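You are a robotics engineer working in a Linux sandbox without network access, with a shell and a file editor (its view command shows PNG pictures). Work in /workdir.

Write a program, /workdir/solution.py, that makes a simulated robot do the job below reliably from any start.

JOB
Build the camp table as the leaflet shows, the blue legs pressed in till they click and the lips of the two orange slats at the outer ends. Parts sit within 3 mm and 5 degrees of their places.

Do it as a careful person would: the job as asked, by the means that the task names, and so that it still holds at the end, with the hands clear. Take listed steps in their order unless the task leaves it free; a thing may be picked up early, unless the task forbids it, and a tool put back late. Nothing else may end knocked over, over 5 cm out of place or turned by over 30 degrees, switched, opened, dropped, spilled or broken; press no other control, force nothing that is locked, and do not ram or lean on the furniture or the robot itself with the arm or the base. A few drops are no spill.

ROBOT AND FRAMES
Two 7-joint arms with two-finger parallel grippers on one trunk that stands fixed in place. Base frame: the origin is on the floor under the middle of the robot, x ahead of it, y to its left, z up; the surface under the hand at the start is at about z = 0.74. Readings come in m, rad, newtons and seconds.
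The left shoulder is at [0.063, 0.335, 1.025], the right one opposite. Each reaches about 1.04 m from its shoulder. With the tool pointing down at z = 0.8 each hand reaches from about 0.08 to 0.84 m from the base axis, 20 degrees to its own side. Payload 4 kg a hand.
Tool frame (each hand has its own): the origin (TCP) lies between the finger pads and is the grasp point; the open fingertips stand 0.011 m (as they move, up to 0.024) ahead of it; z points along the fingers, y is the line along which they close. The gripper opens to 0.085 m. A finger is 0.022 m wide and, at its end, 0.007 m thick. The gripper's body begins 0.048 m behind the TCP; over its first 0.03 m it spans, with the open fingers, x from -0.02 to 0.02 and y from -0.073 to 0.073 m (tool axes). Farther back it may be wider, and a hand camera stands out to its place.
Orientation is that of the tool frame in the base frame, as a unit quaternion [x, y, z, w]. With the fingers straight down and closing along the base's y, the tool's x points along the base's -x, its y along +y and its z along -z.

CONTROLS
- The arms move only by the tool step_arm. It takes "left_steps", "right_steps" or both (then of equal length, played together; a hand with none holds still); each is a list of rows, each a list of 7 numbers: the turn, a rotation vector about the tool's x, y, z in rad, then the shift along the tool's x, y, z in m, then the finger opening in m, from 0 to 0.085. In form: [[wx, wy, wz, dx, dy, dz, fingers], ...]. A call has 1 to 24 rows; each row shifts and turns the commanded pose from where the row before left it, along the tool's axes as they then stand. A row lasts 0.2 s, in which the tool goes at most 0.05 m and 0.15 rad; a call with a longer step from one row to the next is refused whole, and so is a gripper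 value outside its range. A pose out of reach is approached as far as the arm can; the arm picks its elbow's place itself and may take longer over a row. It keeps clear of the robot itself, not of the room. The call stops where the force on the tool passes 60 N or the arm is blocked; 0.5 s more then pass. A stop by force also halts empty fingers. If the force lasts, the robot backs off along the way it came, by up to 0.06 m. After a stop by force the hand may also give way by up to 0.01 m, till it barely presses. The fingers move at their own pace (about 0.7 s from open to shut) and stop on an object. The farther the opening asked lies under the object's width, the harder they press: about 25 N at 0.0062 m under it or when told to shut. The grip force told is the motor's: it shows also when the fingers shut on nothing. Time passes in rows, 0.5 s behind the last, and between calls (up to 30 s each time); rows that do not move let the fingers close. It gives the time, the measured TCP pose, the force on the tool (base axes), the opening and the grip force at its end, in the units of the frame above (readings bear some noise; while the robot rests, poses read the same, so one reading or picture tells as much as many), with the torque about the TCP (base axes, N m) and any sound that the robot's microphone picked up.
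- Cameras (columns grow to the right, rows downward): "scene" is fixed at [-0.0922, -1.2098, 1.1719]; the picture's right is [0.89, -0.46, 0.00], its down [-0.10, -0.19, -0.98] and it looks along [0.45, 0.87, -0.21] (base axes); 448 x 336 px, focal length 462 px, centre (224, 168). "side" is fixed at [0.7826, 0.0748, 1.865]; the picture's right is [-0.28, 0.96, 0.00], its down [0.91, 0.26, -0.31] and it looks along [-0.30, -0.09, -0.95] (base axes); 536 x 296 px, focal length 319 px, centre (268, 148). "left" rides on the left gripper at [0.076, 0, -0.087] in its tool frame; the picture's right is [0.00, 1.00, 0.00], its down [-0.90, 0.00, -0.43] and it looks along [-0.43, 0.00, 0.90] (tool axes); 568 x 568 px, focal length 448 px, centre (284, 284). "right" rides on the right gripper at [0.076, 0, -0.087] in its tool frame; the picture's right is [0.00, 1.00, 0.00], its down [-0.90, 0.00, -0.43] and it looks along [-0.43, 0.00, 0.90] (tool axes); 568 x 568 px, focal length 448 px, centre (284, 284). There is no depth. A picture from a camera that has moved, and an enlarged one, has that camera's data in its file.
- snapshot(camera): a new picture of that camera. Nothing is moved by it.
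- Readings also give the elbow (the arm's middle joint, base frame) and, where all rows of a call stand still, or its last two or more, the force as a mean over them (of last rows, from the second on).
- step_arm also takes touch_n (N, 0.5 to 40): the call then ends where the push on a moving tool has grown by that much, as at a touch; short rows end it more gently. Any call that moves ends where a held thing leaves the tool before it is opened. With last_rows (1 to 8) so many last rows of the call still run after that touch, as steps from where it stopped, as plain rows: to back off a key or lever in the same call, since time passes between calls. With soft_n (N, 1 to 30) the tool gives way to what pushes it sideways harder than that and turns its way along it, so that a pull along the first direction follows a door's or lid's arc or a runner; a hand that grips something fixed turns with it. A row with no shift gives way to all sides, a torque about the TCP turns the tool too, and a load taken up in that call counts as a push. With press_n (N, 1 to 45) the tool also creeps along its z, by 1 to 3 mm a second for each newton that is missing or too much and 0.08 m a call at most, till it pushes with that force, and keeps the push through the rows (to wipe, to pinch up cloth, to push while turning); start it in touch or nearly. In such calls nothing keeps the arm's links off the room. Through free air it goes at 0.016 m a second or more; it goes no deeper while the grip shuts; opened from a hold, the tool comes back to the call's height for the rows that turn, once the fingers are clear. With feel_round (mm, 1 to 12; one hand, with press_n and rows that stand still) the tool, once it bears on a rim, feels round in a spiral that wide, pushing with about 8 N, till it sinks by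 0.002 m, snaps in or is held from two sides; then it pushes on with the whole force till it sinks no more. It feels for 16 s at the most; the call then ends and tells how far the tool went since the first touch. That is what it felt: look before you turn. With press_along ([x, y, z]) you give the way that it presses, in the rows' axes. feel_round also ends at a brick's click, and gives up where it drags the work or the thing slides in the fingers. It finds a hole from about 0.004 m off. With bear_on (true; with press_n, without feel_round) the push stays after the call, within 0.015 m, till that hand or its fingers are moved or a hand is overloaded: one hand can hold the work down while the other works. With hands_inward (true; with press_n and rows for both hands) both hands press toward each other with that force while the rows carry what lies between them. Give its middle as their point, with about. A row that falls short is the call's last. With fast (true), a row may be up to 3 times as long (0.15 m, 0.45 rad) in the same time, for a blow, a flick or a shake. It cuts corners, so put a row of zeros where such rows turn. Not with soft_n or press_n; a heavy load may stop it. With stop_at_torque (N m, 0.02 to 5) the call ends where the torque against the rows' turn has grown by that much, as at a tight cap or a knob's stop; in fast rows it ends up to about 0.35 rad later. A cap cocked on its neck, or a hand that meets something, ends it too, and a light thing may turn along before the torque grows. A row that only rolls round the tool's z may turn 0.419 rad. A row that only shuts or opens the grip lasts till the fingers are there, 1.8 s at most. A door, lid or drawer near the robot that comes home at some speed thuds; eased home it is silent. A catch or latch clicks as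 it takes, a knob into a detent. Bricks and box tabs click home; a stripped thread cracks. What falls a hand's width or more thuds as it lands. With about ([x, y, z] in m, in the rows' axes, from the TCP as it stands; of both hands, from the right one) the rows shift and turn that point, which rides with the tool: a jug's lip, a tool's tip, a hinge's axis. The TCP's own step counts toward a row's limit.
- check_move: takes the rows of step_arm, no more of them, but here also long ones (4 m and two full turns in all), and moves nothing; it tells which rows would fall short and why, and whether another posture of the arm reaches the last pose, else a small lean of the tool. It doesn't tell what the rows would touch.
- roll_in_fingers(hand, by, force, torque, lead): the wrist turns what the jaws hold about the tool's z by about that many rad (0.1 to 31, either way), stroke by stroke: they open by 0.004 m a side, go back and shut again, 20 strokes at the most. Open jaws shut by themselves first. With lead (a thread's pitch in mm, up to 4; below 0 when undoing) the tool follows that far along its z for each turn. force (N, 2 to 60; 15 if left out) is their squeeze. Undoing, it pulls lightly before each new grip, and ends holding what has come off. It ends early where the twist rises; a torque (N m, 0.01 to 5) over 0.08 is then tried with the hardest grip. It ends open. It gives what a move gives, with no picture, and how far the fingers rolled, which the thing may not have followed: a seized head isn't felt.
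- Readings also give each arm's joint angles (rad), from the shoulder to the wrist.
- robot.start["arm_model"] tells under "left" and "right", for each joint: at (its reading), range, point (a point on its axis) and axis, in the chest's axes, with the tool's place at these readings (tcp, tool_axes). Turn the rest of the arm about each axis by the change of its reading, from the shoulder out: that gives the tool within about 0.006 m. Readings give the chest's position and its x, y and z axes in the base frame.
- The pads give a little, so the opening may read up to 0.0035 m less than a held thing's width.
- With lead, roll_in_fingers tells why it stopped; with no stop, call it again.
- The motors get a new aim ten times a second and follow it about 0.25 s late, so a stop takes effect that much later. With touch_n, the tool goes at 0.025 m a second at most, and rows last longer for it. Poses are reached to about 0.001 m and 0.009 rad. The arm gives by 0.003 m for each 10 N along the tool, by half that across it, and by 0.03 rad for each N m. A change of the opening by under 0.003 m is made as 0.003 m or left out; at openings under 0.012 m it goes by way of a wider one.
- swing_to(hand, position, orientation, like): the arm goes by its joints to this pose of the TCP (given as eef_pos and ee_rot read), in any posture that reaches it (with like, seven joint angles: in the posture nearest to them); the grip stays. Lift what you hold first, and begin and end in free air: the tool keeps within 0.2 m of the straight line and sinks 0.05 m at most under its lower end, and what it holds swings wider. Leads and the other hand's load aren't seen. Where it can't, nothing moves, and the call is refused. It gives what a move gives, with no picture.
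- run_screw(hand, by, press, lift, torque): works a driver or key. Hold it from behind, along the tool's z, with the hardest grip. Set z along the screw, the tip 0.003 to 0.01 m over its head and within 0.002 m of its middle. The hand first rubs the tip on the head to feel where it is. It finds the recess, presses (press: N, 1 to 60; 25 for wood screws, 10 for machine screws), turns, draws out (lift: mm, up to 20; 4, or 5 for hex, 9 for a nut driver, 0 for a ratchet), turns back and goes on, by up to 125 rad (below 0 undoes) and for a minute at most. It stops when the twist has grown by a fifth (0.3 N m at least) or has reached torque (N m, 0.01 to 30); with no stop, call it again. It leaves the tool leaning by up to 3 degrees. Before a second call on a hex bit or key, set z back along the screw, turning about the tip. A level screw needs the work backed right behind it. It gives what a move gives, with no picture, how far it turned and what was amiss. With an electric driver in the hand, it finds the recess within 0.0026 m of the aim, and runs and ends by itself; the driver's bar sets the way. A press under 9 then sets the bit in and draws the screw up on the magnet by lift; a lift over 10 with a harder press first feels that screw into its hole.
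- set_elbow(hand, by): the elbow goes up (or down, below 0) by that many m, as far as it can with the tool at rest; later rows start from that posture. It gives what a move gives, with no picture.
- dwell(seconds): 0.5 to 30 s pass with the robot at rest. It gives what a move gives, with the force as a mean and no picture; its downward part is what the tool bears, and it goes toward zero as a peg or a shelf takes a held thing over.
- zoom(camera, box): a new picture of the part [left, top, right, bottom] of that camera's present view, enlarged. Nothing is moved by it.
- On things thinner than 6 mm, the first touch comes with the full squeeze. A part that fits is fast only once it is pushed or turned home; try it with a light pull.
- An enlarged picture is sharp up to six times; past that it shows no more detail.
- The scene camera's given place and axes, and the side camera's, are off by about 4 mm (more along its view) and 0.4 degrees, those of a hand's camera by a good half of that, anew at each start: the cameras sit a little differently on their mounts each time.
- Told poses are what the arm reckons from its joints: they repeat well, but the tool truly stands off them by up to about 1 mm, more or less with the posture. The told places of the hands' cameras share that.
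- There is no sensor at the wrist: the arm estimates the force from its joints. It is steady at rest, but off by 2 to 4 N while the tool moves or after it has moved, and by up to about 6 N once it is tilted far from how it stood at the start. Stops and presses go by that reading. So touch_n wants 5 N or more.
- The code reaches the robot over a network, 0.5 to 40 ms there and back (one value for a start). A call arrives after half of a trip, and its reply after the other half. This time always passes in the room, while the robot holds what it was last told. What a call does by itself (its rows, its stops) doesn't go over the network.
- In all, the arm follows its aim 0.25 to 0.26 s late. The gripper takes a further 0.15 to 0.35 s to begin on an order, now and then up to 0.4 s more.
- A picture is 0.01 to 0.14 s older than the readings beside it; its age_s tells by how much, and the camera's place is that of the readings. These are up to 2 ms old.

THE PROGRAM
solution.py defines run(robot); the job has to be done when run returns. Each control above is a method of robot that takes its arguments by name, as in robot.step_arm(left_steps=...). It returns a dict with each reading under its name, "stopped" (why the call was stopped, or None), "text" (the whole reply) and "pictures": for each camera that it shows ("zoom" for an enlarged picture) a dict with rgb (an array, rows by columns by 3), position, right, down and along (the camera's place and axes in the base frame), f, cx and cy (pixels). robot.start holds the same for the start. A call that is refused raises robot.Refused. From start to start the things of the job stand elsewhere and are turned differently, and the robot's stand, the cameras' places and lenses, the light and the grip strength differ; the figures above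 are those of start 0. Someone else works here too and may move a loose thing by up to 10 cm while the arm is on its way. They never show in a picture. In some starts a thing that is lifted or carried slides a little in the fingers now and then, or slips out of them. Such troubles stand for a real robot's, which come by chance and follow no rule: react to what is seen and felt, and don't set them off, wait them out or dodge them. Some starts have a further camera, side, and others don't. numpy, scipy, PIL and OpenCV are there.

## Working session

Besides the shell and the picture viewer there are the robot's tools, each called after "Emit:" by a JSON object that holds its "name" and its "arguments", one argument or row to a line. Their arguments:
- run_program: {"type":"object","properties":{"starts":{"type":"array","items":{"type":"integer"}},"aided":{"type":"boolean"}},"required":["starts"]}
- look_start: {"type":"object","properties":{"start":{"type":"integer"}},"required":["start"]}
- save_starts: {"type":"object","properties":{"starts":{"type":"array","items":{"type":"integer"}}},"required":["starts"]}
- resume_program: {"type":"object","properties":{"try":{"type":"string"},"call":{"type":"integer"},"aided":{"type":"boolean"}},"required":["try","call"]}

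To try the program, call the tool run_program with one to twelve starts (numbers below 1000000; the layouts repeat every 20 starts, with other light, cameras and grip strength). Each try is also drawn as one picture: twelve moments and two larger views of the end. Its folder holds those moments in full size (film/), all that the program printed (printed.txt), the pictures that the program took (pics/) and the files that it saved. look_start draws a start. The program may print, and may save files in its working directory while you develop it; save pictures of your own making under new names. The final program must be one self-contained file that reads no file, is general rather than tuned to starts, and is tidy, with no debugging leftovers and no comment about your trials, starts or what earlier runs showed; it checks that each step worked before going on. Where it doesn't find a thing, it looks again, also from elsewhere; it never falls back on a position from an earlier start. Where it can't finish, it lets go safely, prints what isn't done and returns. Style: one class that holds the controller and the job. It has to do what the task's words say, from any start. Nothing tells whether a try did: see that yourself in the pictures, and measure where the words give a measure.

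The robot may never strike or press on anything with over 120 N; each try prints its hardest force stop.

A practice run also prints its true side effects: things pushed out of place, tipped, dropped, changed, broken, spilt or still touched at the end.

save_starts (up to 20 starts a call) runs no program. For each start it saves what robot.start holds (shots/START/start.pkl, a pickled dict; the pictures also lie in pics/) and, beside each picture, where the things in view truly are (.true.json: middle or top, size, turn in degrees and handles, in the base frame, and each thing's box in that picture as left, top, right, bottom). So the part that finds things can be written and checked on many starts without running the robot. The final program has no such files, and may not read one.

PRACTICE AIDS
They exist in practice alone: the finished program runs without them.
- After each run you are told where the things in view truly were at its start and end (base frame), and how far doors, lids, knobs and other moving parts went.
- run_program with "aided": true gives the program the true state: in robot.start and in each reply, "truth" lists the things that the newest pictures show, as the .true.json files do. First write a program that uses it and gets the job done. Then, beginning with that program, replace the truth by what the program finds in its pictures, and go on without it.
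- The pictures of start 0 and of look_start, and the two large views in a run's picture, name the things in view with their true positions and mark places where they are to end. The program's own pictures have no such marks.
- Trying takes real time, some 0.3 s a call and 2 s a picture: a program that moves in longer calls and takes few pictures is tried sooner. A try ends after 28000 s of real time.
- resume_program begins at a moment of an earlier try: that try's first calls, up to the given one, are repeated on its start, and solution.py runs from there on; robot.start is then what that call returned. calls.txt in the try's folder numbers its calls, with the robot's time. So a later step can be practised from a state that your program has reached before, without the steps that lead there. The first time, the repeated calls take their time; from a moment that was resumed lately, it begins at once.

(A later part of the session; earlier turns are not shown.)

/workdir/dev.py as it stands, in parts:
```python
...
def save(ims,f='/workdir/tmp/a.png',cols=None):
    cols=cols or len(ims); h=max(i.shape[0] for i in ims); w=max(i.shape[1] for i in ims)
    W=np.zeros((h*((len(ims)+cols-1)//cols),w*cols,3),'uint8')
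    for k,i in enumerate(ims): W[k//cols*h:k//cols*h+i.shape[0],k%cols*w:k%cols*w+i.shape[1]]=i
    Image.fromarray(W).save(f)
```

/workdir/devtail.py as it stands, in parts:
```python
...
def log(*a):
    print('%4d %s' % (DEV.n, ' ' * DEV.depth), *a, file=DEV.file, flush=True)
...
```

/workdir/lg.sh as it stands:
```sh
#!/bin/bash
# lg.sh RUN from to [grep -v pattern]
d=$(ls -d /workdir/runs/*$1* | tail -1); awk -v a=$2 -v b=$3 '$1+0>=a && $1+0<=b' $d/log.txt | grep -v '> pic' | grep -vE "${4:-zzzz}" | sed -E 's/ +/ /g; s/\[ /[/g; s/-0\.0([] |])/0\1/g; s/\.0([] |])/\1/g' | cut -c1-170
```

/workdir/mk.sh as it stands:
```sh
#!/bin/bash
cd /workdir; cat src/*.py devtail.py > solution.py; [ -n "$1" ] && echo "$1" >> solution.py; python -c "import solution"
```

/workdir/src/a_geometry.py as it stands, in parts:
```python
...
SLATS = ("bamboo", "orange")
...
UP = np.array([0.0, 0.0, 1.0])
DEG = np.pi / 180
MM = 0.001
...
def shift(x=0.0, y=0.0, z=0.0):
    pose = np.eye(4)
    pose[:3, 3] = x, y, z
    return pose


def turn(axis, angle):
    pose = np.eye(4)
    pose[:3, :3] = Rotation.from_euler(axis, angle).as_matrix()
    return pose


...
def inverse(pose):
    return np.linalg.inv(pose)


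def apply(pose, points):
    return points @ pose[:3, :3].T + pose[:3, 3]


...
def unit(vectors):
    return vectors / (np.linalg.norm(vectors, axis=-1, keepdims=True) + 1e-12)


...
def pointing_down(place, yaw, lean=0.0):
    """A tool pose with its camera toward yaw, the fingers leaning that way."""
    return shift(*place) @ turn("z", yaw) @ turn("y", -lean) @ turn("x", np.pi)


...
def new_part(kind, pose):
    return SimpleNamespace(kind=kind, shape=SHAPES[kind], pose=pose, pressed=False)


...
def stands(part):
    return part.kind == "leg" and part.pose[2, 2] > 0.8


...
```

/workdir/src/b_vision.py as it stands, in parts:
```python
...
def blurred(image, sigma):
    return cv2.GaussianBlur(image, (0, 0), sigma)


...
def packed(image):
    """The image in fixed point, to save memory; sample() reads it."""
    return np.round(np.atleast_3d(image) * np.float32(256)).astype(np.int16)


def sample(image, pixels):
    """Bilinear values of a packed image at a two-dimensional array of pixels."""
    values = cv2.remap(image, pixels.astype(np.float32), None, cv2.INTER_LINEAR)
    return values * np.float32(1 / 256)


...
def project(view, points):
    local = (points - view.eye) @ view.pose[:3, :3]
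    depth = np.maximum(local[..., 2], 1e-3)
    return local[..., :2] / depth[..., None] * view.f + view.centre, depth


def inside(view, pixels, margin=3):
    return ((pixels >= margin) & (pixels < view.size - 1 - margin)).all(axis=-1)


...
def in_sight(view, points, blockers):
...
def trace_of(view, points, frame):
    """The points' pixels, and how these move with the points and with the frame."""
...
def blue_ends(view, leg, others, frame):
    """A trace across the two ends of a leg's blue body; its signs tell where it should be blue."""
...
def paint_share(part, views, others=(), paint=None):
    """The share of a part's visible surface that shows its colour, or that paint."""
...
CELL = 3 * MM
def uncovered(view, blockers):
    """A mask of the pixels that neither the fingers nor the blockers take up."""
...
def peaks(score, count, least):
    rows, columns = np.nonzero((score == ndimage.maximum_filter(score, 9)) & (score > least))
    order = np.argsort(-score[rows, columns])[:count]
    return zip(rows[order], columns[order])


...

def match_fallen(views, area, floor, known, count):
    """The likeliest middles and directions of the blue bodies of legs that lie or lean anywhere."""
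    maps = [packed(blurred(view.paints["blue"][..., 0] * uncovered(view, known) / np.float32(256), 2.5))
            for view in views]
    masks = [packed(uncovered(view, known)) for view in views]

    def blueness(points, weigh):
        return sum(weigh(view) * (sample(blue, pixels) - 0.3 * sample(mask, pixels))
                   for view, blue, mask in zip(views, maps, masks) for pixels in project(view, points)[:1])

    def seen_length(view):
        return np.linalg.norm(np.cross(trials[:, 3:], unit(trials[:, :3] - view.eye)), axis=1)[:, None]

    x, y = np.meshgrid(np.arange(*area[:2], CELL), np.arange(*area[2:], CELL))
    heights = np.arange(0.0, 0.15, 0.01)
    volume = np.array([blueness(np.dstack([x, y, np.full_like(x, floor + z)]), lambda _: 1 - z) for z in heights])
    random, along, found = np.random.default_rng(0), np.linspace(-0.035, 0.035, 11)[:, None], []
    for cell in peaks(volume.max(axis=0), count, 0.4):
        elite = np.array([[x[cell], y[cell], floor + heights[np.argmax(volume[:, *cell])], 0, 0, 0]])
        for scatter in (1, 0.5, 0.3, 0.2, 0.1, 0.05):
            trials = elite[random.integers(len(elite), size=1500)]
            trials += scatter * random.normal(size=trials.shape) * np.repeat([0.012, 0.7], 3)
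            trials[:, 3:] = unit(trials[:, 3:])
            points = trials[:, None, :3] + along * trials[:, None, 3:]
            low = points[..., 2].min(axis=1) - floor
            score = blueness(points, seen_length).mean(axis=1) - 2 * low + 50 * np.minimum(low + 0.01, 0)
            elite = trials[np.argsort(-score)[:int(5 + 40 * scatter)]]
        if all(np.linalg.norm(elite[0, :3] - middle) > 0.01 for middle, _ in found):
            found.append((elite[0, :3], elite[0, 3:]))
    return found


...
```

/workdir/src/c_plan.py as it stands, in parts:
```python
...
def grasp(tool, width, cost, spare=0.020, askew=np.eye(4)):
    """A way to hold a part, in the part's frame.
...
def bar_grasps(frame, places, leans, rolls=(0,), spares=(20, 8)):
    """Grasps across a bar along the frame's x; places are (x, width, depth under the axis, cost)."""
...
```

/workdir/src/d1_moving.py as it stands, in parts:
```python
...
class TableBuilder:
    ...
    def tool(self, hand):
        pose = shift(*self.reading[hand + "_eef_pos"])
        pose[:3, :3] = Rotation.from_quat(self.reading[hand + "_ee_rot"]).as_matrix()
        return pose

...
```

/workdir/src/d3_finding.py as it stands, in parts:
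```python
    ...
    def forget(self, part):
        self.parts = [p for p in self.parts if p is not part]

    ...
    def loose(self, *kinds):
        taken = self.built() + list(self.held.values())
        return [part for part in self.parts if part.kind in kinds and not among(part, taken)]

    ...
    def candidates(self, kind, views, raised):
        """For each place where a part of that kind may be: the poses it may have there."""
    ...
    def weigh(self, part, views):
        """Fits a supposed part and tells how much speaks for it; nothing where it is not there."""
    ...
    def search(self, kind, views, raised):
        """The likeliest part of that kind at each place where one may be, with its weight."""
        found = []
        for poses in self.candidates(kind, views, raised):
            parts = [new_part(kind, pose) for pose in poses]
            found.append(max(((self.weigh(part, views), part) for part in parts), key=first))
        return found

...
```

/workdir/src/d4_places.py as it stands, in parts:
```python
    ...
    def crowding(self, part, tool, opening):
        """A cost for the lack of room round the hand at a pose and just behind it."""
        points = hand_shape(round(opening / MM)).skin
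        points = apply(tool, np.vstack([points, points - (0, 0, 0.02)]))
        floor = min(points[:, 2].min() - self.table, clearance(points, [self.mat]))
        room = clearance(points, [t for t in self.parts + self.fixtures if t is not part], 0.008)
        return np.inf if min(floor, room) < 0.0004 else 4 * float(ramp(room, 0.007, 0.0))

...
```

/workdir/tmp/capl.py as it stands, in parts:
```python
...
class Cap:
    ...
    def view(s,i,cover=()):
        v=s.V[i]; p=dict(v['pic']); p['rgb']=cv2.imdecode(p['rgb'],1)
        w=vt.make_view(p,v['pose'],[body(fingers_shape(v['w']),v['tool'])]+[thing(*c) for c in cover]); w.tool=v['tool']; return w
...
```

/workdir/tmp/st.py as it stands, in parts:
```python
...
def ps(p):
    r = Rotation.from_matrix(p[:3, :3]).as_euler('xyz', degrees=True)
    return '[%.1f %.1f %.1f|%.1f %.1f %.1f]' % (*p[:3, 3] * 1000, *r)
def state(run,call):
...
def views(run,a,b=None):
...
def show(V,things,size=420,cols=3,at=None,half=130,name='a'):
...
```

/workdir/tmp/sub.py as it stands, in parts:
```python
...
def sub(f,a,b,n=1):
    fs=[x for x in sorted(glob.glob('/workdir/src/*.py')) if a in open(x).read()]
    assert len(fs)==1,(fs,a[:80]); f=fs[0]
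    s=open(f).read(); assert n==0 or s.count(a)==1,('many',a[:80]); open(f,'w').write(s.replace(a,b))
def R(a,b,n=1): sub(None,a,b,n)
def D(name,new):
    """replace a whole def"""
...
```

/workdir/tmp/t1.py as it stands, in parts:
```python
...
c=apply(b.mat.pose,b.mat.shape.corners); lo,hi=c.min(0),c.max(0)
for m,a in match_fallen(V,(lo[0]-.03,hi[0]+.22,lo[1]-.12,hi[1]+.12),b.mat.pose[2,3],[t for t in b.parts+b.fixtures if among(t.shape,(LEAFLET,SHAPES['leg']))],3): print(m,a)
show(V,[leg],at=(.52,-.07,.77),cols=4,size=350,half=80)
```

View /workdir/tmp/a.png

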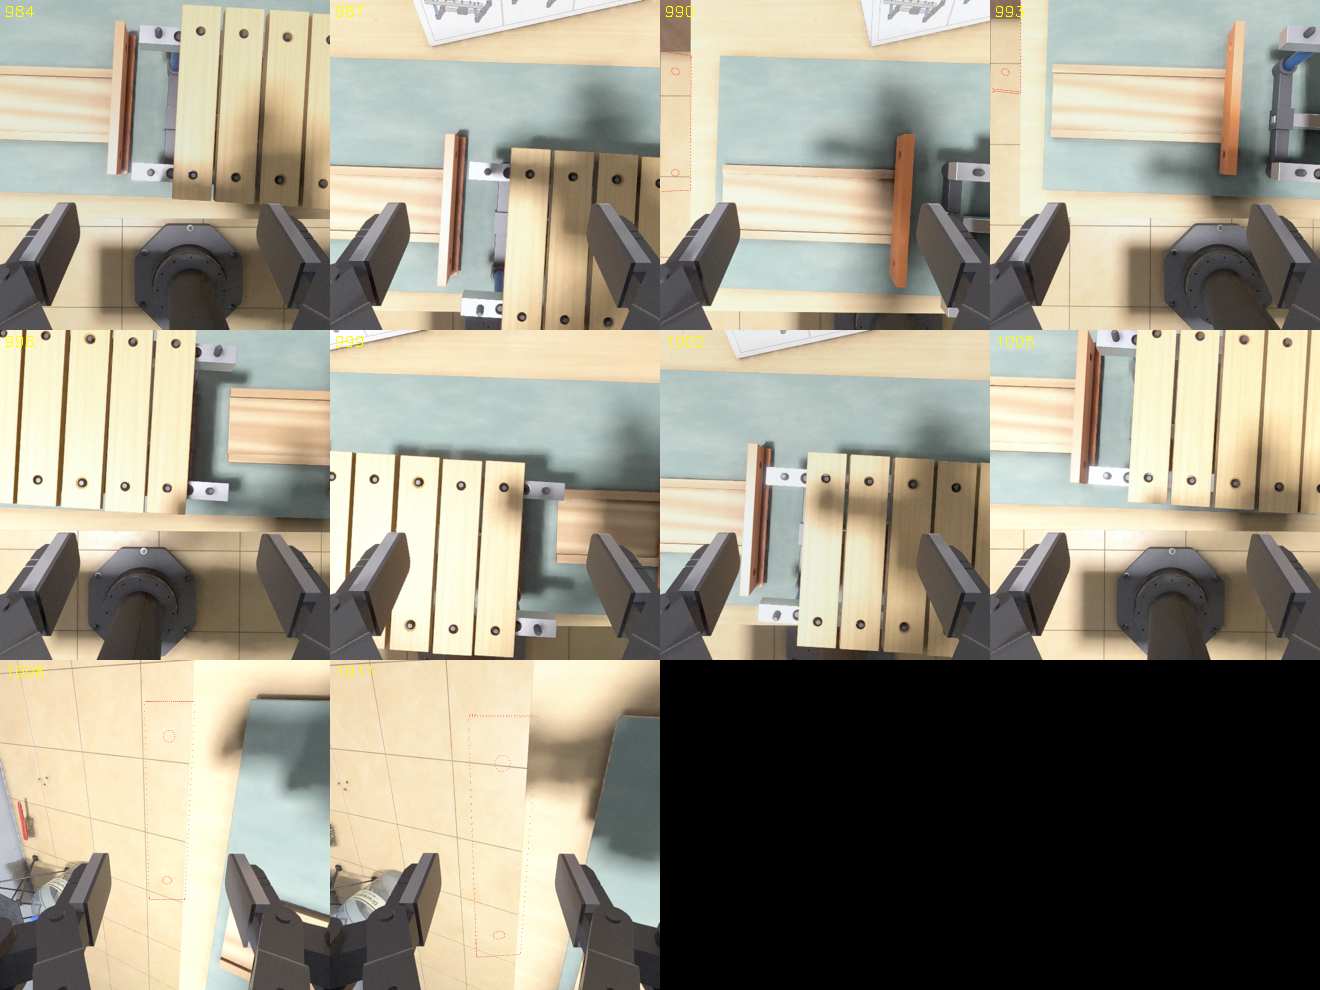

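```bash
cd /workdir; for d in runs/02[023]_start*; do awk -v n=$(basename $d) '/ review/{r=1} r&&/weight/{k=$4; sub(/\[.*/,"",k); if($3>m[$1" "k]) m[$1" "k]=$3} END{s=""; for(c in m) s=s" "c":"m[c]; if(s) print n,s}' $d/log.txt; done; python - <<'E'
import glob,re,collections
# weakest accepted at explore
for d in sorted(glob.glob('/workdir/runs/02[023]_start*')):
    W=collections.defaultdict(list)
    for l in open(d+'/log.txt'):
        if ' missing [' in l: break
        m=re.search(r'weight (\d+) (\w+)\[(\S+) (\S+)',l)
        if m: W[m.group(2)].append((int(m.group(1)),float(m.group(3)),float(m.group(4))))
    out=[]
    for k,n in {"orange": 2, "bamboo": 5, "leg": 4, "rail": 2, "spine": 1, "skid": 2}.items():
        u=[]
        for w,x,y in sorted(W[k],reverse=True):
            if all(abs(x-a)+abs(y-b)>25 for _,a,b in u): u.append((w,x,y))
        out.append('%s %s/%s'%(k[:4],u[n-1][0] if len(u)>=n else '-',u[n][0] if len(u)>n else '-'))
    print(d[-12:],' '.join(out))
E
```

```text
020_start95  135 bamboo:63 162 bamboo:483 207 spine:37 174 bamboo:253
022_start100  637 bamboo:485 395 bamboo:470 762 orange:820 472 bamboo:751 675 bamboo:463 55 spine:591 845 orange:1067
022_start101  200 leg:92
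022_start104  255 leg:388 350 leg:329 255 orange:930
022_start105  491 bamboo:601 454 bamboo:625 526 bamboo:952 373 bamboo:788 657 bamboo:184
022_start107  436 rail:1792 256 leg:424 225 leg:334 330 leg:291 567 bamboo:747
022_start109  280 leg:197 188 leg:212 161 leg:212 419 leg:311
022_start110  56 spine:682 767 bamboo:327 1042 orange:211 1005 orange:7 451 bamboo:188 844 bamboo:668 702 bamboo:665 925 bamboo:541
022_start111  620 bamboo:385 320 rail:1054 825 orange:604 60 spine:752 468 rail:1299 358 rail:379 745 bamboo:711
023_start119  55 spine:729
023_start122  470 bamboo:615
023_start134  60 spine:728 120 skid:1040
/020_start85 oran 540/123 bamb 278/- leg 178/- rail 890/- spin 721/- skid 438/46
/020_start88 oran 451/277 bamb 329/- leg 92/- rail 1033/- spin 582/- skid 591/-
/020_start93 oran 580/192 bamb 366/99 leg 167/- rail 728/365 spin 665/- skid 225/54
/020_start94 oran 305/265 bamb 241/- leg 204/- rail 804/232 spin 491/- skid 428/-
/020_start95 oran 442/240 bamb 101/- leg 198/- rail 857/243 spin 840/- skid 499/79
/020_start98 oran 544/239 bamb 354/122 leg 177/- rail 598/237 spin 761/- skid 389/69
022_start100 oran 522/109 bamb 368/- leg 127/- rail 906/480 spin 475/- skid 562/-
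022_start101 oran 762/273 bamb 344/121 leg 253/- rail 572/16 spin 629/- skid 313/-
022_start104 oran 782/203 bamb 396/- leg 194/- rail 809/- spin 910/- skid 495/-
022_start105 oran 506/152 bamb 195/- leg 143/- rail 1119/357 spin 800/- skid 532/61
022_start107 oran 341/253 bamb 262/121 leg 151/- rail 907/417 spin 425/- skid 501/-
022_start109 oran 505/143 bamb 270/- leg 112/- rail 1016/444 spin 375/- skid 513/-
022_start110 oran 447/159 bamb 342/203 leg 174/- rail 424/208 spin 499/- skid 314/55
022_start111 oran 854/234 bamb 382/- leg 171/- rail 615/- spin 808/- skid 216/-
023_start116 oran 649/125 bamb 352/55 leg 170/- rail 685/- spin 676/- skid 484/70
023_start117 oran 589/180 bamb 333/61 leg 177/- rail 1014/601 spin 831/- skid 503/61
023_start119 oran 405/120 bamb 224/139 leg 73/- rail 951/497 spin 260/- skid 531/-
023_start122 oran 435/243 bamb 295/120 leg 135/- rail 869/- spin 614/- skid 455/-
023_start126 oran 385/294 bamb 314/- leg 144/- rail 590/300 spin 696/- skid 154/-
023_start132 oran 500/326 bamb 327/62 leg 176/- rail 1006/487 spin 696/- skid 593/-
023_start134 oran 319/238 bamb 177/- leg 179/- rail 960/304 spin 579/- skid 739/-
023_start135 oran 593/165 bamb 361/123 leg 152/- rail 999/208 spin 867/- skid 639/-
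```

```bash
cd /workdir; ./lg.sh 022_start110 1042 1042 'sfit|fit (leg|skid|spine|rail|bamboo)' | cut -c1-150; ./lg.sh 022_start105 526 669 'sfit| > |fit (leg|skid|spine|rail)|check|find_|mat ' | cut -c1-190 | grep -E 'weight|SETB|take |missing|^ *[0-9]+ orange' ; cd tmp; python - <<'E'
from st import *
b=state('022_start110',1042); V=views('022_start110',1016,1042); print([v.n for v in V])
L=b.loose(*SLATS); print([p.kind+ps(p.pose) for p in L])
b2=state('022_start105',657); V2=views('022_start105',600,666); print([v.n for v in V2])
L2=b2.loose(*SLATS)
g=[p for p in L2 if p.pose[1,3]<-.29][0]
V2=[v for v in V2 if inside(v,project(v,g.pose[None,:3,3])[0],60).all()][:4]
show(V[:4],L,size=330,cols=4,name='a1'); show(V2,L2,size=330,cols=4,name='a2')
Image.fromarray(np.vstack([np.array(Image.open(n+'.png')) for n in('a1','a2')])).save('a.png')
E
```

```text
1042 take_stock 8 items 
1042 find_parts 8 items 
1042 weight 211 orange[558.5 153.7 780.6|106.3 0.1 -2.7]
1042 weight 116 orange[559.3 158.8 770.1|105 0.2 177.1]
1042 weight 80 orange[558.2 145 763.3|164.6 0.9 177.1]
1042 weight 133 orange[558.6 153.1 781.6|-75.3 -1.5 -3.3]
1042 weight 130 orange[558.9 158 776.2|-78.5 -0.4 177.2]
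1042 weight 57 orange[604.7 251.9 771.4|90.5 -2 88.3]
1042 weight 34 orange[604.8 252.8 771.9|-89.7 -3.5 88.3]
1042 weight 35 orange[515.4 308.4 777.4|85.7 -2.6 87.5]
1042 weight 182 orange[558.4 155.2 783.6|76.9 -0.9 -3.2]
1042 weight 122 orange[559.2 158.6 770.8|104.9 -0.2 177.2]
1042 weight 181 orange[559.4 153 783.1|-74.3 1.9 -2.2]
1042 weight 131 orange[558.8 157.9 776.5|-78.6 -0.7 177.3]
1042 weight 56 orange[604.7 252.3 771.4|90.5 -2.5 88.3]
1042 weight 32 orange[518.7 252 781.9|-104.7 0.5 -91.7]
1042 weight 22 orange[527.2 308.3 773.9|-99.8 -2.6 87.3]
1042 weight 46 orange[547.2 445.2 748.9|167.9 0.1 179.9]
1042 weight 39 orange[614 483.3 759.5|-172.3 -1.5 0.4]
1042 weight 53 orange[611.1 445.2 748.9|168 0 180]
1042 weight 48 orange[642 445.2 748.8|167.9 -0.1 -180]
1042 weight 31 orange[551.5 443.7 761.7|-167.3 0 180]
1042 weight 42 orange[571.6 482.4 756.8|-167.9 0.1 0]
1042 check_built 8 items 
1042 check_loose 8 items 
1042 fit orange v8 [543.2 -341.1 769.1|0.6 0.1 177.9] d [-1.1 -0.8 0.1] 0.4 n21 s0.65 BAD
1042 fit orange v8 [558.4 153.7 780.5|106.2 0.1 -2.7] d [-0.1 0. -0. ] 0.1 n635 s0.60 
1042 check_loose = False
1042 orange[544.3 -340.4 769.1|0.6 0.1 178.4] orange[558.4 153.7 780.5|106.2 0.1 -2.7] missing []
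1042 mat [592.7 -24.5 755|0 0 -1.5] ['[831.5 -10.1 740|0 0 12.5]']
1042 finish_started 
1042 fill (orange,3) t=1377 clock=1398
1042 shift_aside orange[558.4 153.7 780.5|106.2 0.1 -2.7] [538.4 109.8 871|0 0 -2.8] 
1042 SETBACK the orange can't be taken where it lies
1042 withdraw 
1042 review 
 526 weight 946 bamboo[461 318.7 769.2|-1.1 0 -0.6]
 526 weight 330 bamboo[461.2 316.5 771.4|146 -0.3 -0.4]
 526 weight 52 bamboo[457.9 -305.6 772.5|14.4 0.1 0.4]
 526 weight 952 bamboo[461 318.6 769.1|-2.7 -0.1 -0.6]
 526 weight 337 bamboo[461.2 316.6 771.4|146.6 -0.2 -0.4]
 526 orange[468.1 -226.9 768.9|0.5 0.1 -179.9] orange[468.9 278.9 769.8|0.2 0 179.8] bamboo[468 -158.8 769.3|0 -0.1 0.1] bamboo[467.4 427 769.5|-0.6 0.1 0.1] bamboo[467.3
 526 SETBACK the bamboo can't be taken where it lies
 584 orange[467.9 -227 769.2|0.5 -0.1 -179.9] orange[469 278.9 769.6|-0.1 0 179.9] bamboo[467.8 -158.9 769.3|0.1 0 0.1] bamboo[467.4 427 769.3|-0.1 0 0.1] bamboo[467.3 49
 584 take left bamboo[461.1 318.8 769.2|-0.6 -0.1 -0.6] way[0 0 21.5|180 0 0]58 
 594 SETBACK the left hand missed the bamboo
 657 weight 184 bamboo[469.3 258.3 771.5|4.3 0.2 0.1]
 657 weight 38 bamboo[469.4 239.3 773.8|88.5 0.4 0.2]
 657 weight 55 bamboo[458.1 -305.8 773.2|14.3 0.2 0.6]
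 657 orange[468 -227 769.1|0.4 0 -179.9] orange[469.3 257.5 770.8|-1.1 -0.2 -180] bamboo[467.8 -158.9 769.2|0.3 0 0.1] bamboo[467.2 427 769|-0.2 0 0.1] bamboo[467.1 495.1
 657 take left orange[469.3 257.5 770.8|-1.1 -0.2 -180] way[20 0 21.5|180 0 180]46 
 666 SETBACK the left hand met something on its way to the orange
[1020, 1023, 1027, 1030, 1033, 1036, 1039, 1042]
['orange[544.3 -340.4 769.1|0.6 0.1 178.4]', 'orange[558.4 153.7 780.5|106.2 0.1 -2.7]']
[601, 604, 607, 610, 613, 618, 621, 624, 628, 631, 634, 638, 641, 645, 648, 651, 654, 657, 660, 663]
```

View /workdir/tmp/a.png

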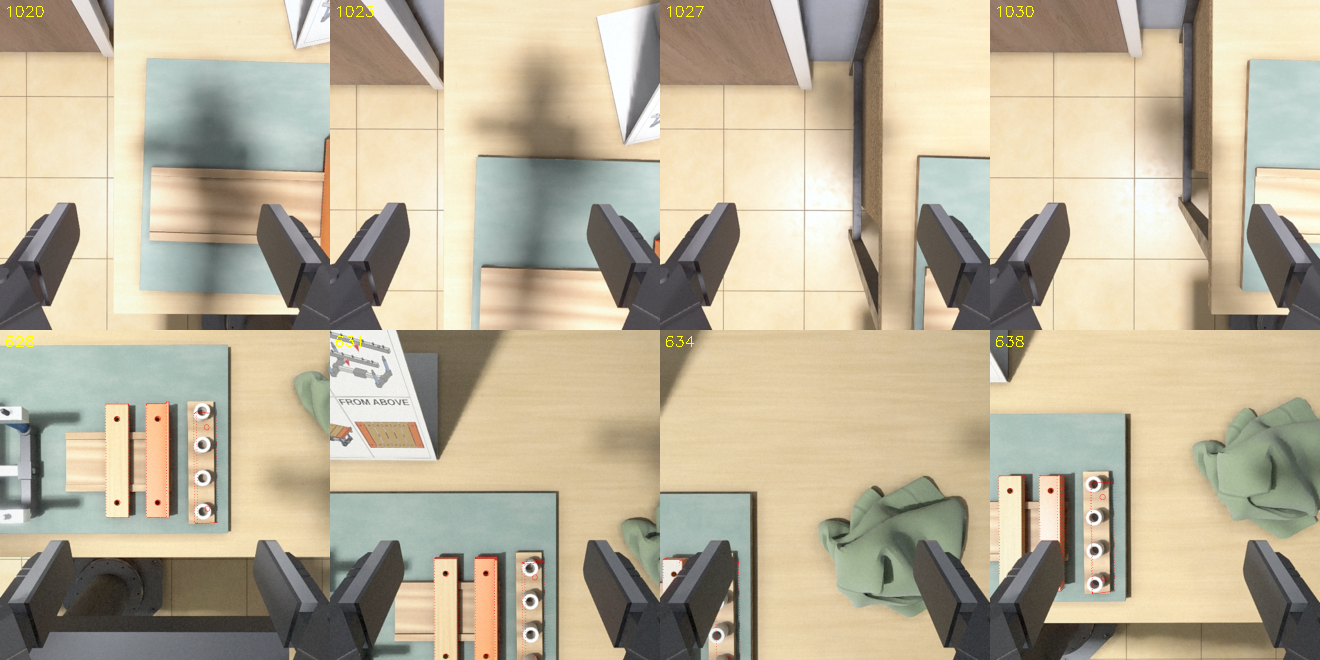

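```bash
cd /workdir; cat tmp/sub.py; cat > tmp/e1.py <<'E'
exec(open('/workdir/tmp/sub.py').read())
# --- grasps
R('''    sideways, leans = quarters % 2, (0, -15, 15, -30, 30, -42, 42)
    if kind == "spine":''','''    frame, sideways, leans = turn("x", quarters * np.pi / 2), quarters % 2, (0, -15, 15, -30, 30, -42, 42)
    if kind == "spine":''')
R('''    elif sideways:
        places = [(x, 12, 0, abs(x) / 40) for x in (-40, 0, 40)]
''','''    elif kind == "orange" and quarters == 3:
        places, frame = [(x, 21, -6, abs(x) / 40) for x in (-40, 0, 40)], shift(z=0.0045) @ frame
    elif sideways:
        places = [(x, 12, 0, abs(x) / 40) for x in (-40, 0, 40)]
''')
R('''    frame = turn("x", quarters * np.pi / 2)
    if not cramped:
        return bar_grasps(frame, places, leans)
    if kind not in SLATS:
        places += [(x, width, depth - 9, cost + 4.5) for x, width, depth, cost in places]
    return bar_grasps(frame, places, leans, (0, -5, 5, -11, 11), (20, 8, 4.5))
''','''    if not cramped:
        return bar_grasps(frame, places, leans)
    if kind not in SLATS:
        places += [(x, width, depth - less, cost + less / 2) for x, width, depth, cost in places for less in (9, 11.5)
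                   if depth - less > -4]
    rolls = (0, -5, 5) if kind in SLATS and not sideways else (0, -5, 5, -11, 11)
    return bar_grasps(frame, places, leans, rolls, (20, 8, 4.5)) + peg_grasps(quarters) * (kind == "rail")


def peg_grasps(quarters):
    """Grasps of a rail by two of its pegs, which need no room beside its bar."""
    places = {0: [(0, 50, -11.5, 3)], 2: []}.get(quarters, [(x, 50, 6, x / 7) for x in (21.5, 23, 24.5)])
    across = turn("x", quarters * np.pi / 2) @ turn("z", np.pi / 2 if quarters == 1 else -np.pi / 2)
    return [way for x in (-63, -21, 21, 63)
            for way in bar_grasps(shift(x * MM) @ across, [(*p[:3], p[3] + abs(x) / 40) for p in places],
                                  (0, -8, 8, -15, 15, -22, 22), spares=(20,))]
''')
R('''        return self.crowding(part, part.pose @ way.approach, way.opening)
''','''        cost = self.crowding(part, part.pose @ way.approach, way.opening)
        return max(cost, self.crowding(part, part.pose @ way.approach, way.width) - 1) if cost < np.inf else cost
''')
E
python tmp/e1.py; ./mk.sh; python -u dry.py 3; grep -vE ' > | fit ' tmp/dry3.txt | grep -A14 "fill (rail" | cut -c1-170
```

```text
import glob
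def sub(f,a,b,n=1):
    fs=[x for x in sorted(glob.glob('/workdir/src/*.py')) if a in open(x).read()]
    assert len(fs)==1,(fs,a[:80]); f=fs[0]
    s=open(f).read(); assert n==0 or s.count(a)==1,('many',a[:80]); open(f,'w').write(s.replace(a,b))
def R(a,b,n=1): sub(None,a,b,n)
def D(name,new):
    """replace a whole def"""
    import re
    hits=[]
    for f in sorted(glob.glob('/workdir/src/*.py')):
        s=open(f).read(); m=re.search(r'^( *)def %s\('%name,s,re.M)
        if m and len(m.group(1))<=4: hits.append((f,s,m))
    assert len(hits)==1,(name,len(hits)); f,s,m=hits[0]; ind=len(m.group(1))
    e=re.search(r'\n+(?= {0,%d}[^\s)\]])'%ind,s[m.end():]); end=m.end()+e.start() if e else len(s.rstrip('\n'))
    new=new.strip('\n')
    open(f,'w').write(s[:m.start()]+new+s[end:] if new else s[:m.start()]+s[end:].lstrip('\n'))
V=B=G=C=None
3 the table is built
   calls 353 clock 507 t 141 bad [-135, 1]
 123  fill (rail,-1) t=21 clock=183
 123   inspect 
 127   square_up 
 134    HIT left [538.5 237.4 784.2|180.0 -0.0 -0.7] -0.0008363636363673266
 134    HIT left [538.4 236.5 784.2|180.0 -0.0 -0.7] -0.0017000000000040316
 134    HIT right [535.5 -15.4 784.2|180.0 -0.0 -0.7] -0.0008363636363603487
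 134    HIT right [535.6 -14.5 784.2|180.0 -0.0 -0.7] -0.0016999999999964604
 138    inspect 
 144   take left rail[695.0 99.0 764.0|0.0 0.0 -91.0] way[0.0 0.0 17.6|180.0 0.0 0.0]38 
 149   take = True
 150   insert left (rail,-1) [0.0 0.0 0.0|0.0 0.0 180.0] 
 150    line_up left (rail,-1) [0.0 0.0 0.0|0.0 0.0 180.0] [ 0.  0. 23.] 
 153    feed left [   -0.    -0. -1000.] 0.013 0.01 
 155    feed = True
 156   let_go left 
--
 160  fill (rail,1) t=26 clock=242
 160   inspect 
 164   shift_aside rail[787.0 38.0 749.0|90.0 0.0 91.0] [607.0 110.2 848.0|0.0 0.0 89.3] 
 164    take left rail[787.0 38.0 749.0|90.0 0.0 91.0] way[21.0 15.7 19.7|0.0 -68.0 90.0]70 
 169    take = True
 170    lay_aside left [607.0 110.2 848.0|0.0 0.0 89.3] 
 170     set_down left [687.0 108.0 764.0|90.0 0.0 89.3] 
 173      let_go left 
 175   take left rail[687.0 108.0 764.0|90.0 0.0 89.3] way[21.0 17.6 -0.0|90.0 0.0 0.0]38 
 180   take = True
 181   regrasp left [607.0 110.2 848.0|0.0 0.0 89.3] 
 181    hand_over plan(over 0.9 way[-42.0 0.0 17.6|180.0 0.0 0.0]38) 
 183     take right rail[460.0 0.0 970.0|45.0 -0.0 0.0] way[-42.0 0.0 17.6|180.0 0.0 0.0]38 
 188     take = True
 188     let_go left 0.02 
```

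```bash
cd /workdir; cat > tmp/e2.py <<'E'
exec(open('/workdir/tmp/sub.py').read())
R('[(x, 50, 6, x / 7) for x in (21.5, 23, 24.5)]','[(21.5 + out, 50, 6, 3 + 0.7 * out) for out in (0, 1.5, 3)]')
D('leg_grasps','''
def leg_grasps(standing, cramped):
    if standing:
        return [grasp(pointing_down((0, 0, 0.059), yaw * DEG, lean * DEG), 0.014, abs(lean) / 15)
                for yaw in range(0, 360, 30) for lean in (0, -12, 12, -24, 24, 36)]
    frame, spares = turn("y", -np.pi / 2), (20, 8, 4.5)
    places = [(x, 14, depth, abs(x - 40) / 20 + (4.5 - depth) / 2)
              for x in ((3, 15, 30, 45, 60, 72) if cramped else (10, 25, 40, 55)) for depth in (4.5, 2)]
    if cramped:
        return bar_grasps(frame, places, (0, -20, 20, -40, 40), (0, -18, 18, -36, 36), spares[1:])
    steep = bar_grasps(frame, [(55, 14, 4.5, 0), (45, 14, 4.5, 0.5)], (-55, -45, -37, 37, 45, 55), spares=spares)
    return [g for g in steep if g.tool[2, 2] < 0] + bar_grasps(frame, places, (0, -20, 20), spares=spares)
''')
R('return leg_grasps(stands(part))','return leg_grasps(stands(part), cramped)')
D('blue_ends','''
def blue_trace(view, leg, others, frame):
    """A trace across the ends and sides of a leg's blue body; its signs tell where it should be blue."""
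    marks = np.array([(7, 0, z) for z in np.r_[-22.5:23:3, 60.5:82:3]]
                     + [(0, y, z) for y in (-10, -4.5, 4.5, 10) for z in range(7, 70, 12)])
    facing = unit(apply(inverse(leg.pose), view.eye) * (1, 1, 0))
    points = apply(leg.pose, marks * MM @ [facing, np.cross(UP, facing), UP])
    trace = trace_of(view, points, frame)
    blue = (np.abs(marks[:, 1:] - (0, 37)) < (7, 37)).all(axis=1)
    trace.signs = np.where(blue, 1, -1) * in_sight(view, points, [*others, *view.cover])
    return trace
''')
R('''    ends = [blue_ends(view, bodies[0], others, frame) for view in views if bare_leg]''','''    blues = [blue_trace(view, bodies[0], others, frame) for view in views if bare_leg]''')
R('for t in ends)','for t in blues)')
E
python tmp/e2.py; ./mk.sh; ./lg.sh 022_start101 160 330 'sfit| > |fit (orange|bamboo|skid|spine|rail)|check|find_|mat ' | cut -c1-150 | head -60
```

```text
 162 fit leg v1 [606 124.2 785.7|0.6 0.2 30.2] d [-0. 0. 0.] 0 n226 s0.57 
 163 feed right [-0. -0. -1000.] 0.012 0.014 
 165 feed = True
 165 bear_down right 30 
 169 bear_down = True
 170 let_go right 
 172 fill (leg,(1,-1)) t=298 clock=232
 172 take right leg[585.8 -383.7 765.6|0.1 0.1 0] way[0 0 59|180 0 0]34 
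 175 fit leg v1 [586.2 -383.3 765.2|0.1 0.1 0] d [0.3 0.4 -0.3] 0.1 n191 s0.66 
 178 fit leg v1 [586 -383.1 764.9|0 -0.1 0] d [-0.2 0.2 -0.3] 0.2 n195 s0.69 
 178 fit leg v2 [586.3 -383.2 765.8|0 0 0] d [0.3 -0.1 0.8] 0.1 n390 s0.65 
 181 take = True
 182 insert right (leg,(1,-1)) [0 0 0|0 0 60] 
 182 line_up right (leg,(1,-1)) [0 0 0|0 0 60] [0. 0. 26.] 
 182 DROP leg row 8 of 16
 186 SETBACK the leg left the right hand
 186 withdraw 
 188 review 
 200 take_stock 4 items 
 200 weight 92 leg[520.1 -105.2 781|179.5 77.4 -80.6]
 200 fit leg v4 [474.9 -384.4 765.8|-0.1 0.2 0] d [-0.7 -1.3 0. ] 0.1 n17 s0.73 BAD
 200 fit leg v4 [530.7 -383.6 765.5|-0.1 0.1 0] d [-0. -0.1 0. ] 0 n9 s0.65 BAD
 200 fit leg v4 [520.1 -105.2 781.1|179.5 77.6 -80.7] d [0. -0. 0.] 0.2 n657 s0.45 
 200 orange[561.5 -311 768.9|0.7 -0.2 179.6] orange[564.5 197.8 774.4|1 0.2 179.5] bamboo[561.9 -242.8 769.8|-0.5 0.2 -0.5] bamboo[562.4 -174.7 769.3|
 200 finish_started 
 200 fill (leg,(1,-1)) t=328 clock=268
 200 shift_aside leg[520.1 -105.2 781.1|179.5 77.6 -80.7] [468.1 125.5 759.4|0 0 -0.3] 
 200 SETBACK the leg can't be taken where it lies
 200 withdraw 
 200 review 
 224 take_stock 8 items 
 224 fit leg v8 [475.6 -383.2 765.8|-0.1 0.2 0] d [0. 0. 0.] 0 n0 s0.00 BAD
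 224 fit leg v8 [530.7 -383.5 765.5|-0.1 0.1 0] d [0. 0. 0.] 0 n0 s0.00 BAD
 224 fit leg v8 [519.1 -105.5 781|179.6 77 -81.2] d [-0.9 -0.3 -0.1] 0.9 n1505 s0.38 
 224 orange[561.5 -311 768.9|0.7 -0.2 179.6] orange[565 207.5 768.6|0.9 -0.1 179.6] bamboo[561.7 -243 769.1|0.1 0 -0.4] bamboo[562.3 -174.9 769|0.1 0.
 224 finish_started 
 224 fill (leg,(1,-1)) t=391 clock=311
 224 shift_aside leg[519.1 -105.5 781|179.6 77 -81.2] [468.2 125.5 759.4|0 0 -0.4] 
 224 SETBACK the leg can't be taken where it lies
 224 withdraw 
 224 review 
 274 set_elbow [0.5, 0.63, -0.3, 0.91, 0.48, 1.29, -0.77] left [280.1 217.1 1365. ]
 280 take_stock 18 items 
 280 fit leg v18 [475.2 -382.9 765.3|-0.1 0.3 0] d [-0.4 0.2 -0.5] 0.1 n907 s0.64 
 280 fit leg v18 [530.4 -383.3 765.2|-0.1 0.2 0] d [-0.3 0.2 -0.3] 0.1 n758 s0.61 
 280 fit leg v18 [520.1 -104.8 784|179.6 75.4 -80.5] d [1. 0.7 3. ] 1.7 n2114 s0.39 
 280 orange[561.3 -310.6 769.4|1.1 -0.2 179.6] orange[565 207.2 769.5|0.3 -0.1 179.6] bamboo[561.7 -242.6 769.7|-0.2 0.1 -0.4] bamboo[562.2 -174.6 769
 280 finish_started 
 280 fill (leg,(1,-1)) t=499 clock=396
 280 shift_aside leg[520.1 -104.8 784|179.6 75.4 -80.5] [468.4 125.3 759.4|0 0 -0.3] 
 280 take left leg[520.1 -104.8 784|179.6 75.4 -80.5] way[-23.1 0 4.4|0 70 0]34 
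 283 fit leg v1 [524.7 -105.8 782.3|179.6 76.7 -78.6] d [4.6 -1.1 -1.6] 2.2 n201 s0.53 
 286 fit leg v1 [523.7 -105.9 781.5|179.5 78.8 -79.6] d [-1. -0.1 -0.8] 2.3 n197 s0.36 
 286 fit leg v2 [524.6 -105.6 781.6|179.5 78.5 -78.8] d [0.9 0.3 0.1] 0.8 n398 s0.42 
 287 take = False
 287 shift_aside leg[524.6 -105.6 781.6|179.5 78.5 -78.8] [468.4 125.3 759.4|0 0 -0.3] 
 287 SETBACK the leg can't be taken where it lies
 287 withdraw 
 289 review 
```

```bash
cd /workdir; cat > tmp/e3.py <<'E'
exec(open('/workdir/tmp/sub.py').read())
D('match_fallen','''
def match_fallen(views, area, floor, known, count):
    """The likeliest middles and directions of the blue bodies of legs that lie or lean anywhere."""
    maps = [(view.paints["blue"][..., 0] / np.float32(256) - 0.3) * uncovered(view, known) for view in views]
    maps = [packed(blurred(blue, 2.5)) for blue in maps]
    marks = np.array([*itertools.product(range(-33, 34, 11), (-11, -3.5, 3.5, 11)), (-48, 0), (48, 0)])
    signs = np.where((np.abs(marks) < (37, 7)).all(axis=1), 1, -0.7)

    def fitness(view, blue):
        across = np.cross(trials[:, 3:], unit(trials[:, :3] - view.eye))
        points = trials[:, None, :3] + marks * MM @ np.stack([trials[:, 3:], unit(across)], axis=1)
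        return np.linalg.norm(across, axis=1) * (sample(blue, project(view, points)[0]) @ signs)

    x, y = np.meshgrid(np.arange(*area[:2], CELL), np.arange(*area[2:], CELL))
    heights = np.arange(0.0, 0.15, 0.01)
    volume = np.array([(1 - z) * sum(sample(blue, project(view, np.dstack([x, y, np.full_like(x, floor + z)]))[0])
                                     for view, blue in zip(views, maps)) for z in heights])
    random, found = np.random.default_rng(0), []
    for cell in peaks(volume.max(axis=0), count, 0.4):
        elite = np.array([[x[cell], y[cell], floor + heights[np.argmax(volume[:, *cell])], 0, 0, 0]])
        for scatter in (1, 0.6, 0.4, 0.25, 0.15, 0.1, 0.05):
            trials = elite[random.integers(len(elite), size=1500)]
            trials += scatter * random.normal(size=trials.shape) * np.repeat([0.015, 0.7], 3)
            trials[:, 3:] = unit(trials[:, 3:])
            low = trials[:, 2] - 0.037 * np.abs(trials[:, 5]) - floor
            score = sum(map(fitness, views, maps)) - 10 * low + 1000 * np.minimum(low + 0.01, 0)
            elite = trials[np.argsort(-score)[:int(5 + 40 * scatter)]]
        if all(np.linalg.norm(elite[0, :3] - middle) > 0.01 for middle, _ in found):
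            found.append((elite[0, :3], elite[0, 3:]))
    return found
''')
E
python tmp/e3.py; ./mk.sh; cd tmp; cat > legs.py <<'E'
from st import *
import time
C=[('022_start101',188,200),('022_start101',200,224),('022_start104',225,255),('022_start104',320,350),('022_start107',200,225),('022_start107',232,256),('022_start107',300,330),('022_start109',147,161),('022_start109',174,188),('022_start109',252,280),('022_start109',388,419)]
ims=[]
for run,a,c in C:
    b=state(run,c); V=views(run,a,c)[-8:]
    old=[p for p in b.loose('leg') if not stands(p)]
    if not old: print(run,c,'none'); continue
    for p in old: b.forget(p)
    t=time.time(); F=sorted(b.search('leg',V,0.0),key=first,reverse=True)
    print(run,c,len(V),'old',ps(old[0].pose),'new',['%.0f %s'%(w,ps(p.pose)) for w,p in F if w][:2],'%.0fs'%(time.time()-t))
    p=F[0][1]; at=apply(p.pose,np.array([0,0,.045])); S=sorted(V,key=lambda v:-paint_share(p,[v],b.parts)-.3*inside(v,project(v,at[None])[0],60).all())[:2]
    show(S,[p],size=240,cols=2,at=at,half=90,name='t'); ims.append(np.array(Image.open('t.png')))
while len(ims)%3: ims.append(ims[0]*0)
Image.fromarray(np.vstack([np.hstack(ims[i:i+3]) for i in range(0,len(ims),3)])).save('a.png')
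E
python legs.py
```

```text
022_start101 200 4 old [520.1 -105.2 781.1|179.5 77.6 -80.7] new ['186 [521.7 -102.3 792.1|-180.0 69.6 -78.1]'] 1s
022_start101 224 8 old [519.1 -105.5 781.0|179.6 77.0 -81.2] new ['365 [521.2 -102.2 792.0|-180.0 69.3 -78.4]'] 2s
022_start104 255 8 old [530.1 -466.0 783.5|-179.5 74.3 172.0] new ['135 [530.9 -467.0 783.3|-180.0 74.2 171.6]'] 2s
022_start104 350 8 old [530.4 -466.2 783.0|-179.5 75.0 172.1] new ['335 [507.4 -407.7 764.7|0.1 75.0 91.8]', '158 [531.2 -466.9 782.8|-179.5 75.0 172.0]'] 4s
022_start107 225 none
022_start107 256 8 old [469.0 -43.4 761.5|0.1 73.0 7.1] new ['55 [475.3 -45.9 757.3|2.0 89.7 2.2]'] 2s
022_start107 330 8 old [334.1 -161.1 780.9|178.9 89.6 -115.3] new ['308 [334.1 -161.5 780.9|178.9 89.3 -115.0]'] 2s
022_start109 161 4 old [401.0 84.5 760.6|-0.3 72.9 99.5] new ['210 [399.9 84.6 761.1|0.2 73.0 99.9]'] 1s
022_start109 188 4 old [400.5 85.4 760.6|-0.6 72.7 98.7] new ['214 [399.4 85.6 761.1|0.2 72.7 99.5]'] 1s
022_start109 280 8 old [400.5 85.4 760.6|-0.6 72.7 98.7] new ['388 [437.3 164.5 758.9|0.1 0.4 36.7]', '387 [437.5 164.8 759.6|0.0 0.2 -1.4]'] 3s
022_start109 419 8 old [567.7 276.8 761.5|-12.7 89.2 165.3] new ['312 [569.3 278.1 761.6|-0.8 88.8 177.6]', '258 [297.6 165.8 761.8|0.0 0.7 -1.4]'] 3s
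```

View /workdir/tmp/a.png

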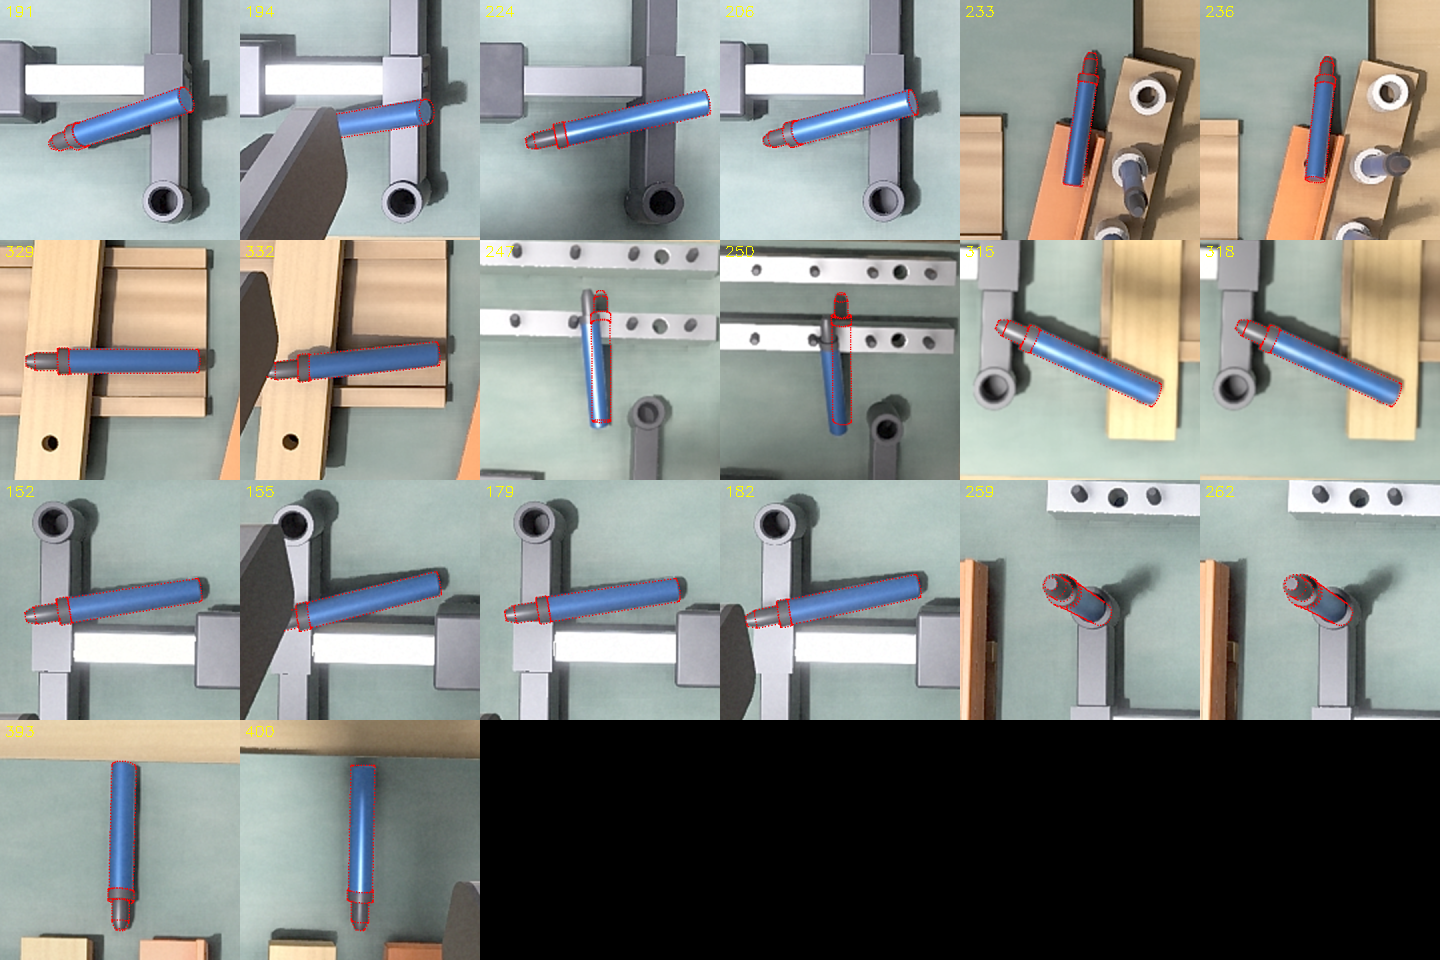

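```bash
cd /workdir/tmp; python - <<'E'
from st import *
np.set_printoptions(suppress=True,precision=1)
run,a,c='022_start107',232,256
b=state(run,c); V=views(run,a,c)[-8:]
for p in [p for p in b.loose('leg') if not stands(p)]: b.forget(p)
print([k for k in b.slots if b.slots[k]])
known=[t for t in b.parts if t.kind=='leg']
for m,ax in match_fallen(V,(.3,.9,-.5,.5),.755,known,4): print(m*1000,ax*100)
for poses in b.candidates('leg',V,0.0):
    o=[]
    for q in poses:
        p=new_part('leg',q); w=b.weigh(p,V); o.append('%s>%.0f %s'%(ps(q),w,ps(p.pose) if w else ''))
    if len(poses)==4: print(*o,sep='\n'); print()
E
```

```text
[('spine', 0), ('skid', 1), ('skid', -1), ('leg', (1, 1)), ('leg', (1, -1))]
[504.9 -40.7 759.5] [99.3  7.1  9.8]
[ 872.3 -113.3  763. ] [ 83.9 -24.2 -48.7]
[469.2 -42.7 756.5|0.0 83.3 4.2]>54 [470.5 -43.0 762.2|-0.0 82.8 4.8]
[542.5 -37.3 765.2|180.0 83.3 4.2]>50 [542.5 -35.7 774.4|179.7 79.5 5.6]
[468.9 -42.7 762.6|-4.2 90.0 0.0]>55 [475.3 -45.9 757.3|2.0 89.7 2.2]
[542.7 -37.2 762.6|175.8 90.0 0.0]>0 
<sys>:0: UserWarning: Gimbal lock detected. Setting third angle to zero since it is not possible to uniquely determine all angles.
```

```bash
cd /workdir/tmp; python - <<'E'
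from st import *
np.set_printoptions(suppress=True,precision=1,linewidth=200)
run,a,c='022_start107',232,256
b=state(run,c); V=views(run,a,c)[-8:]
old=[p for p in b.loose('leg') if not stands(p)][0]; b.forget(old)
known=[t for t in b.parts if t.kind=='leg']
maps=[packed(blurred((v.paints["blue"][..., 0] / np.float32(256) - 0.3) * uncovered(v, known),2.5)) for v in V]
marks = np.array([*itertools.product(range(-33, 34, 11), (-11, -3.5, 3.5, 11)), (-48, 0), (48, 0)])
signs = np.where((np.abs(marks) < (37, 7)).all(axis=1), 1, -0.7)
trials=np.array([np.r_[apply(old.pose,.037*UP),old.pose[:3,2]],[.5049,-.0407,.7595,.993,.071,.098]])
for view,blue in zip(V,maps):
    across = np.cross(trials[:, 3:], unit(trials[:, :3] - view.eye))
    points = trials[:, None, :3] + marks * MM @ np.stack([trials[:, 3:], unit(across)], axis=1)
    print(view.n,view.eye*1000,np.linalg.norm(across, axis=1) * (sample(blue, project(view, points)[0]) @ signs))
show(V,[old],size=300,cols=4,at=trials[0,:3],half=110)
E
```

```text
234 [ 675.8 -482.  1205.2] [0. 0.]
237 [ 535.6 -401.7 1205. ] [0. 0.]
240 [ 416.2 -481.8 1205.3] [0. 0.]
244 [ 409.4  241.7 1211. ] [5.6 7.3]
247 [ 409.3    1.8 1209.9] [9.6 9.2]
250 [ 669.2    1.6 1209.2] [8.6 8.1]
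253 [ 670.2  239.3 1209.9] [0.  0.1]
256 [ 540.2  459.7 1210.7] [0. 0.]
```

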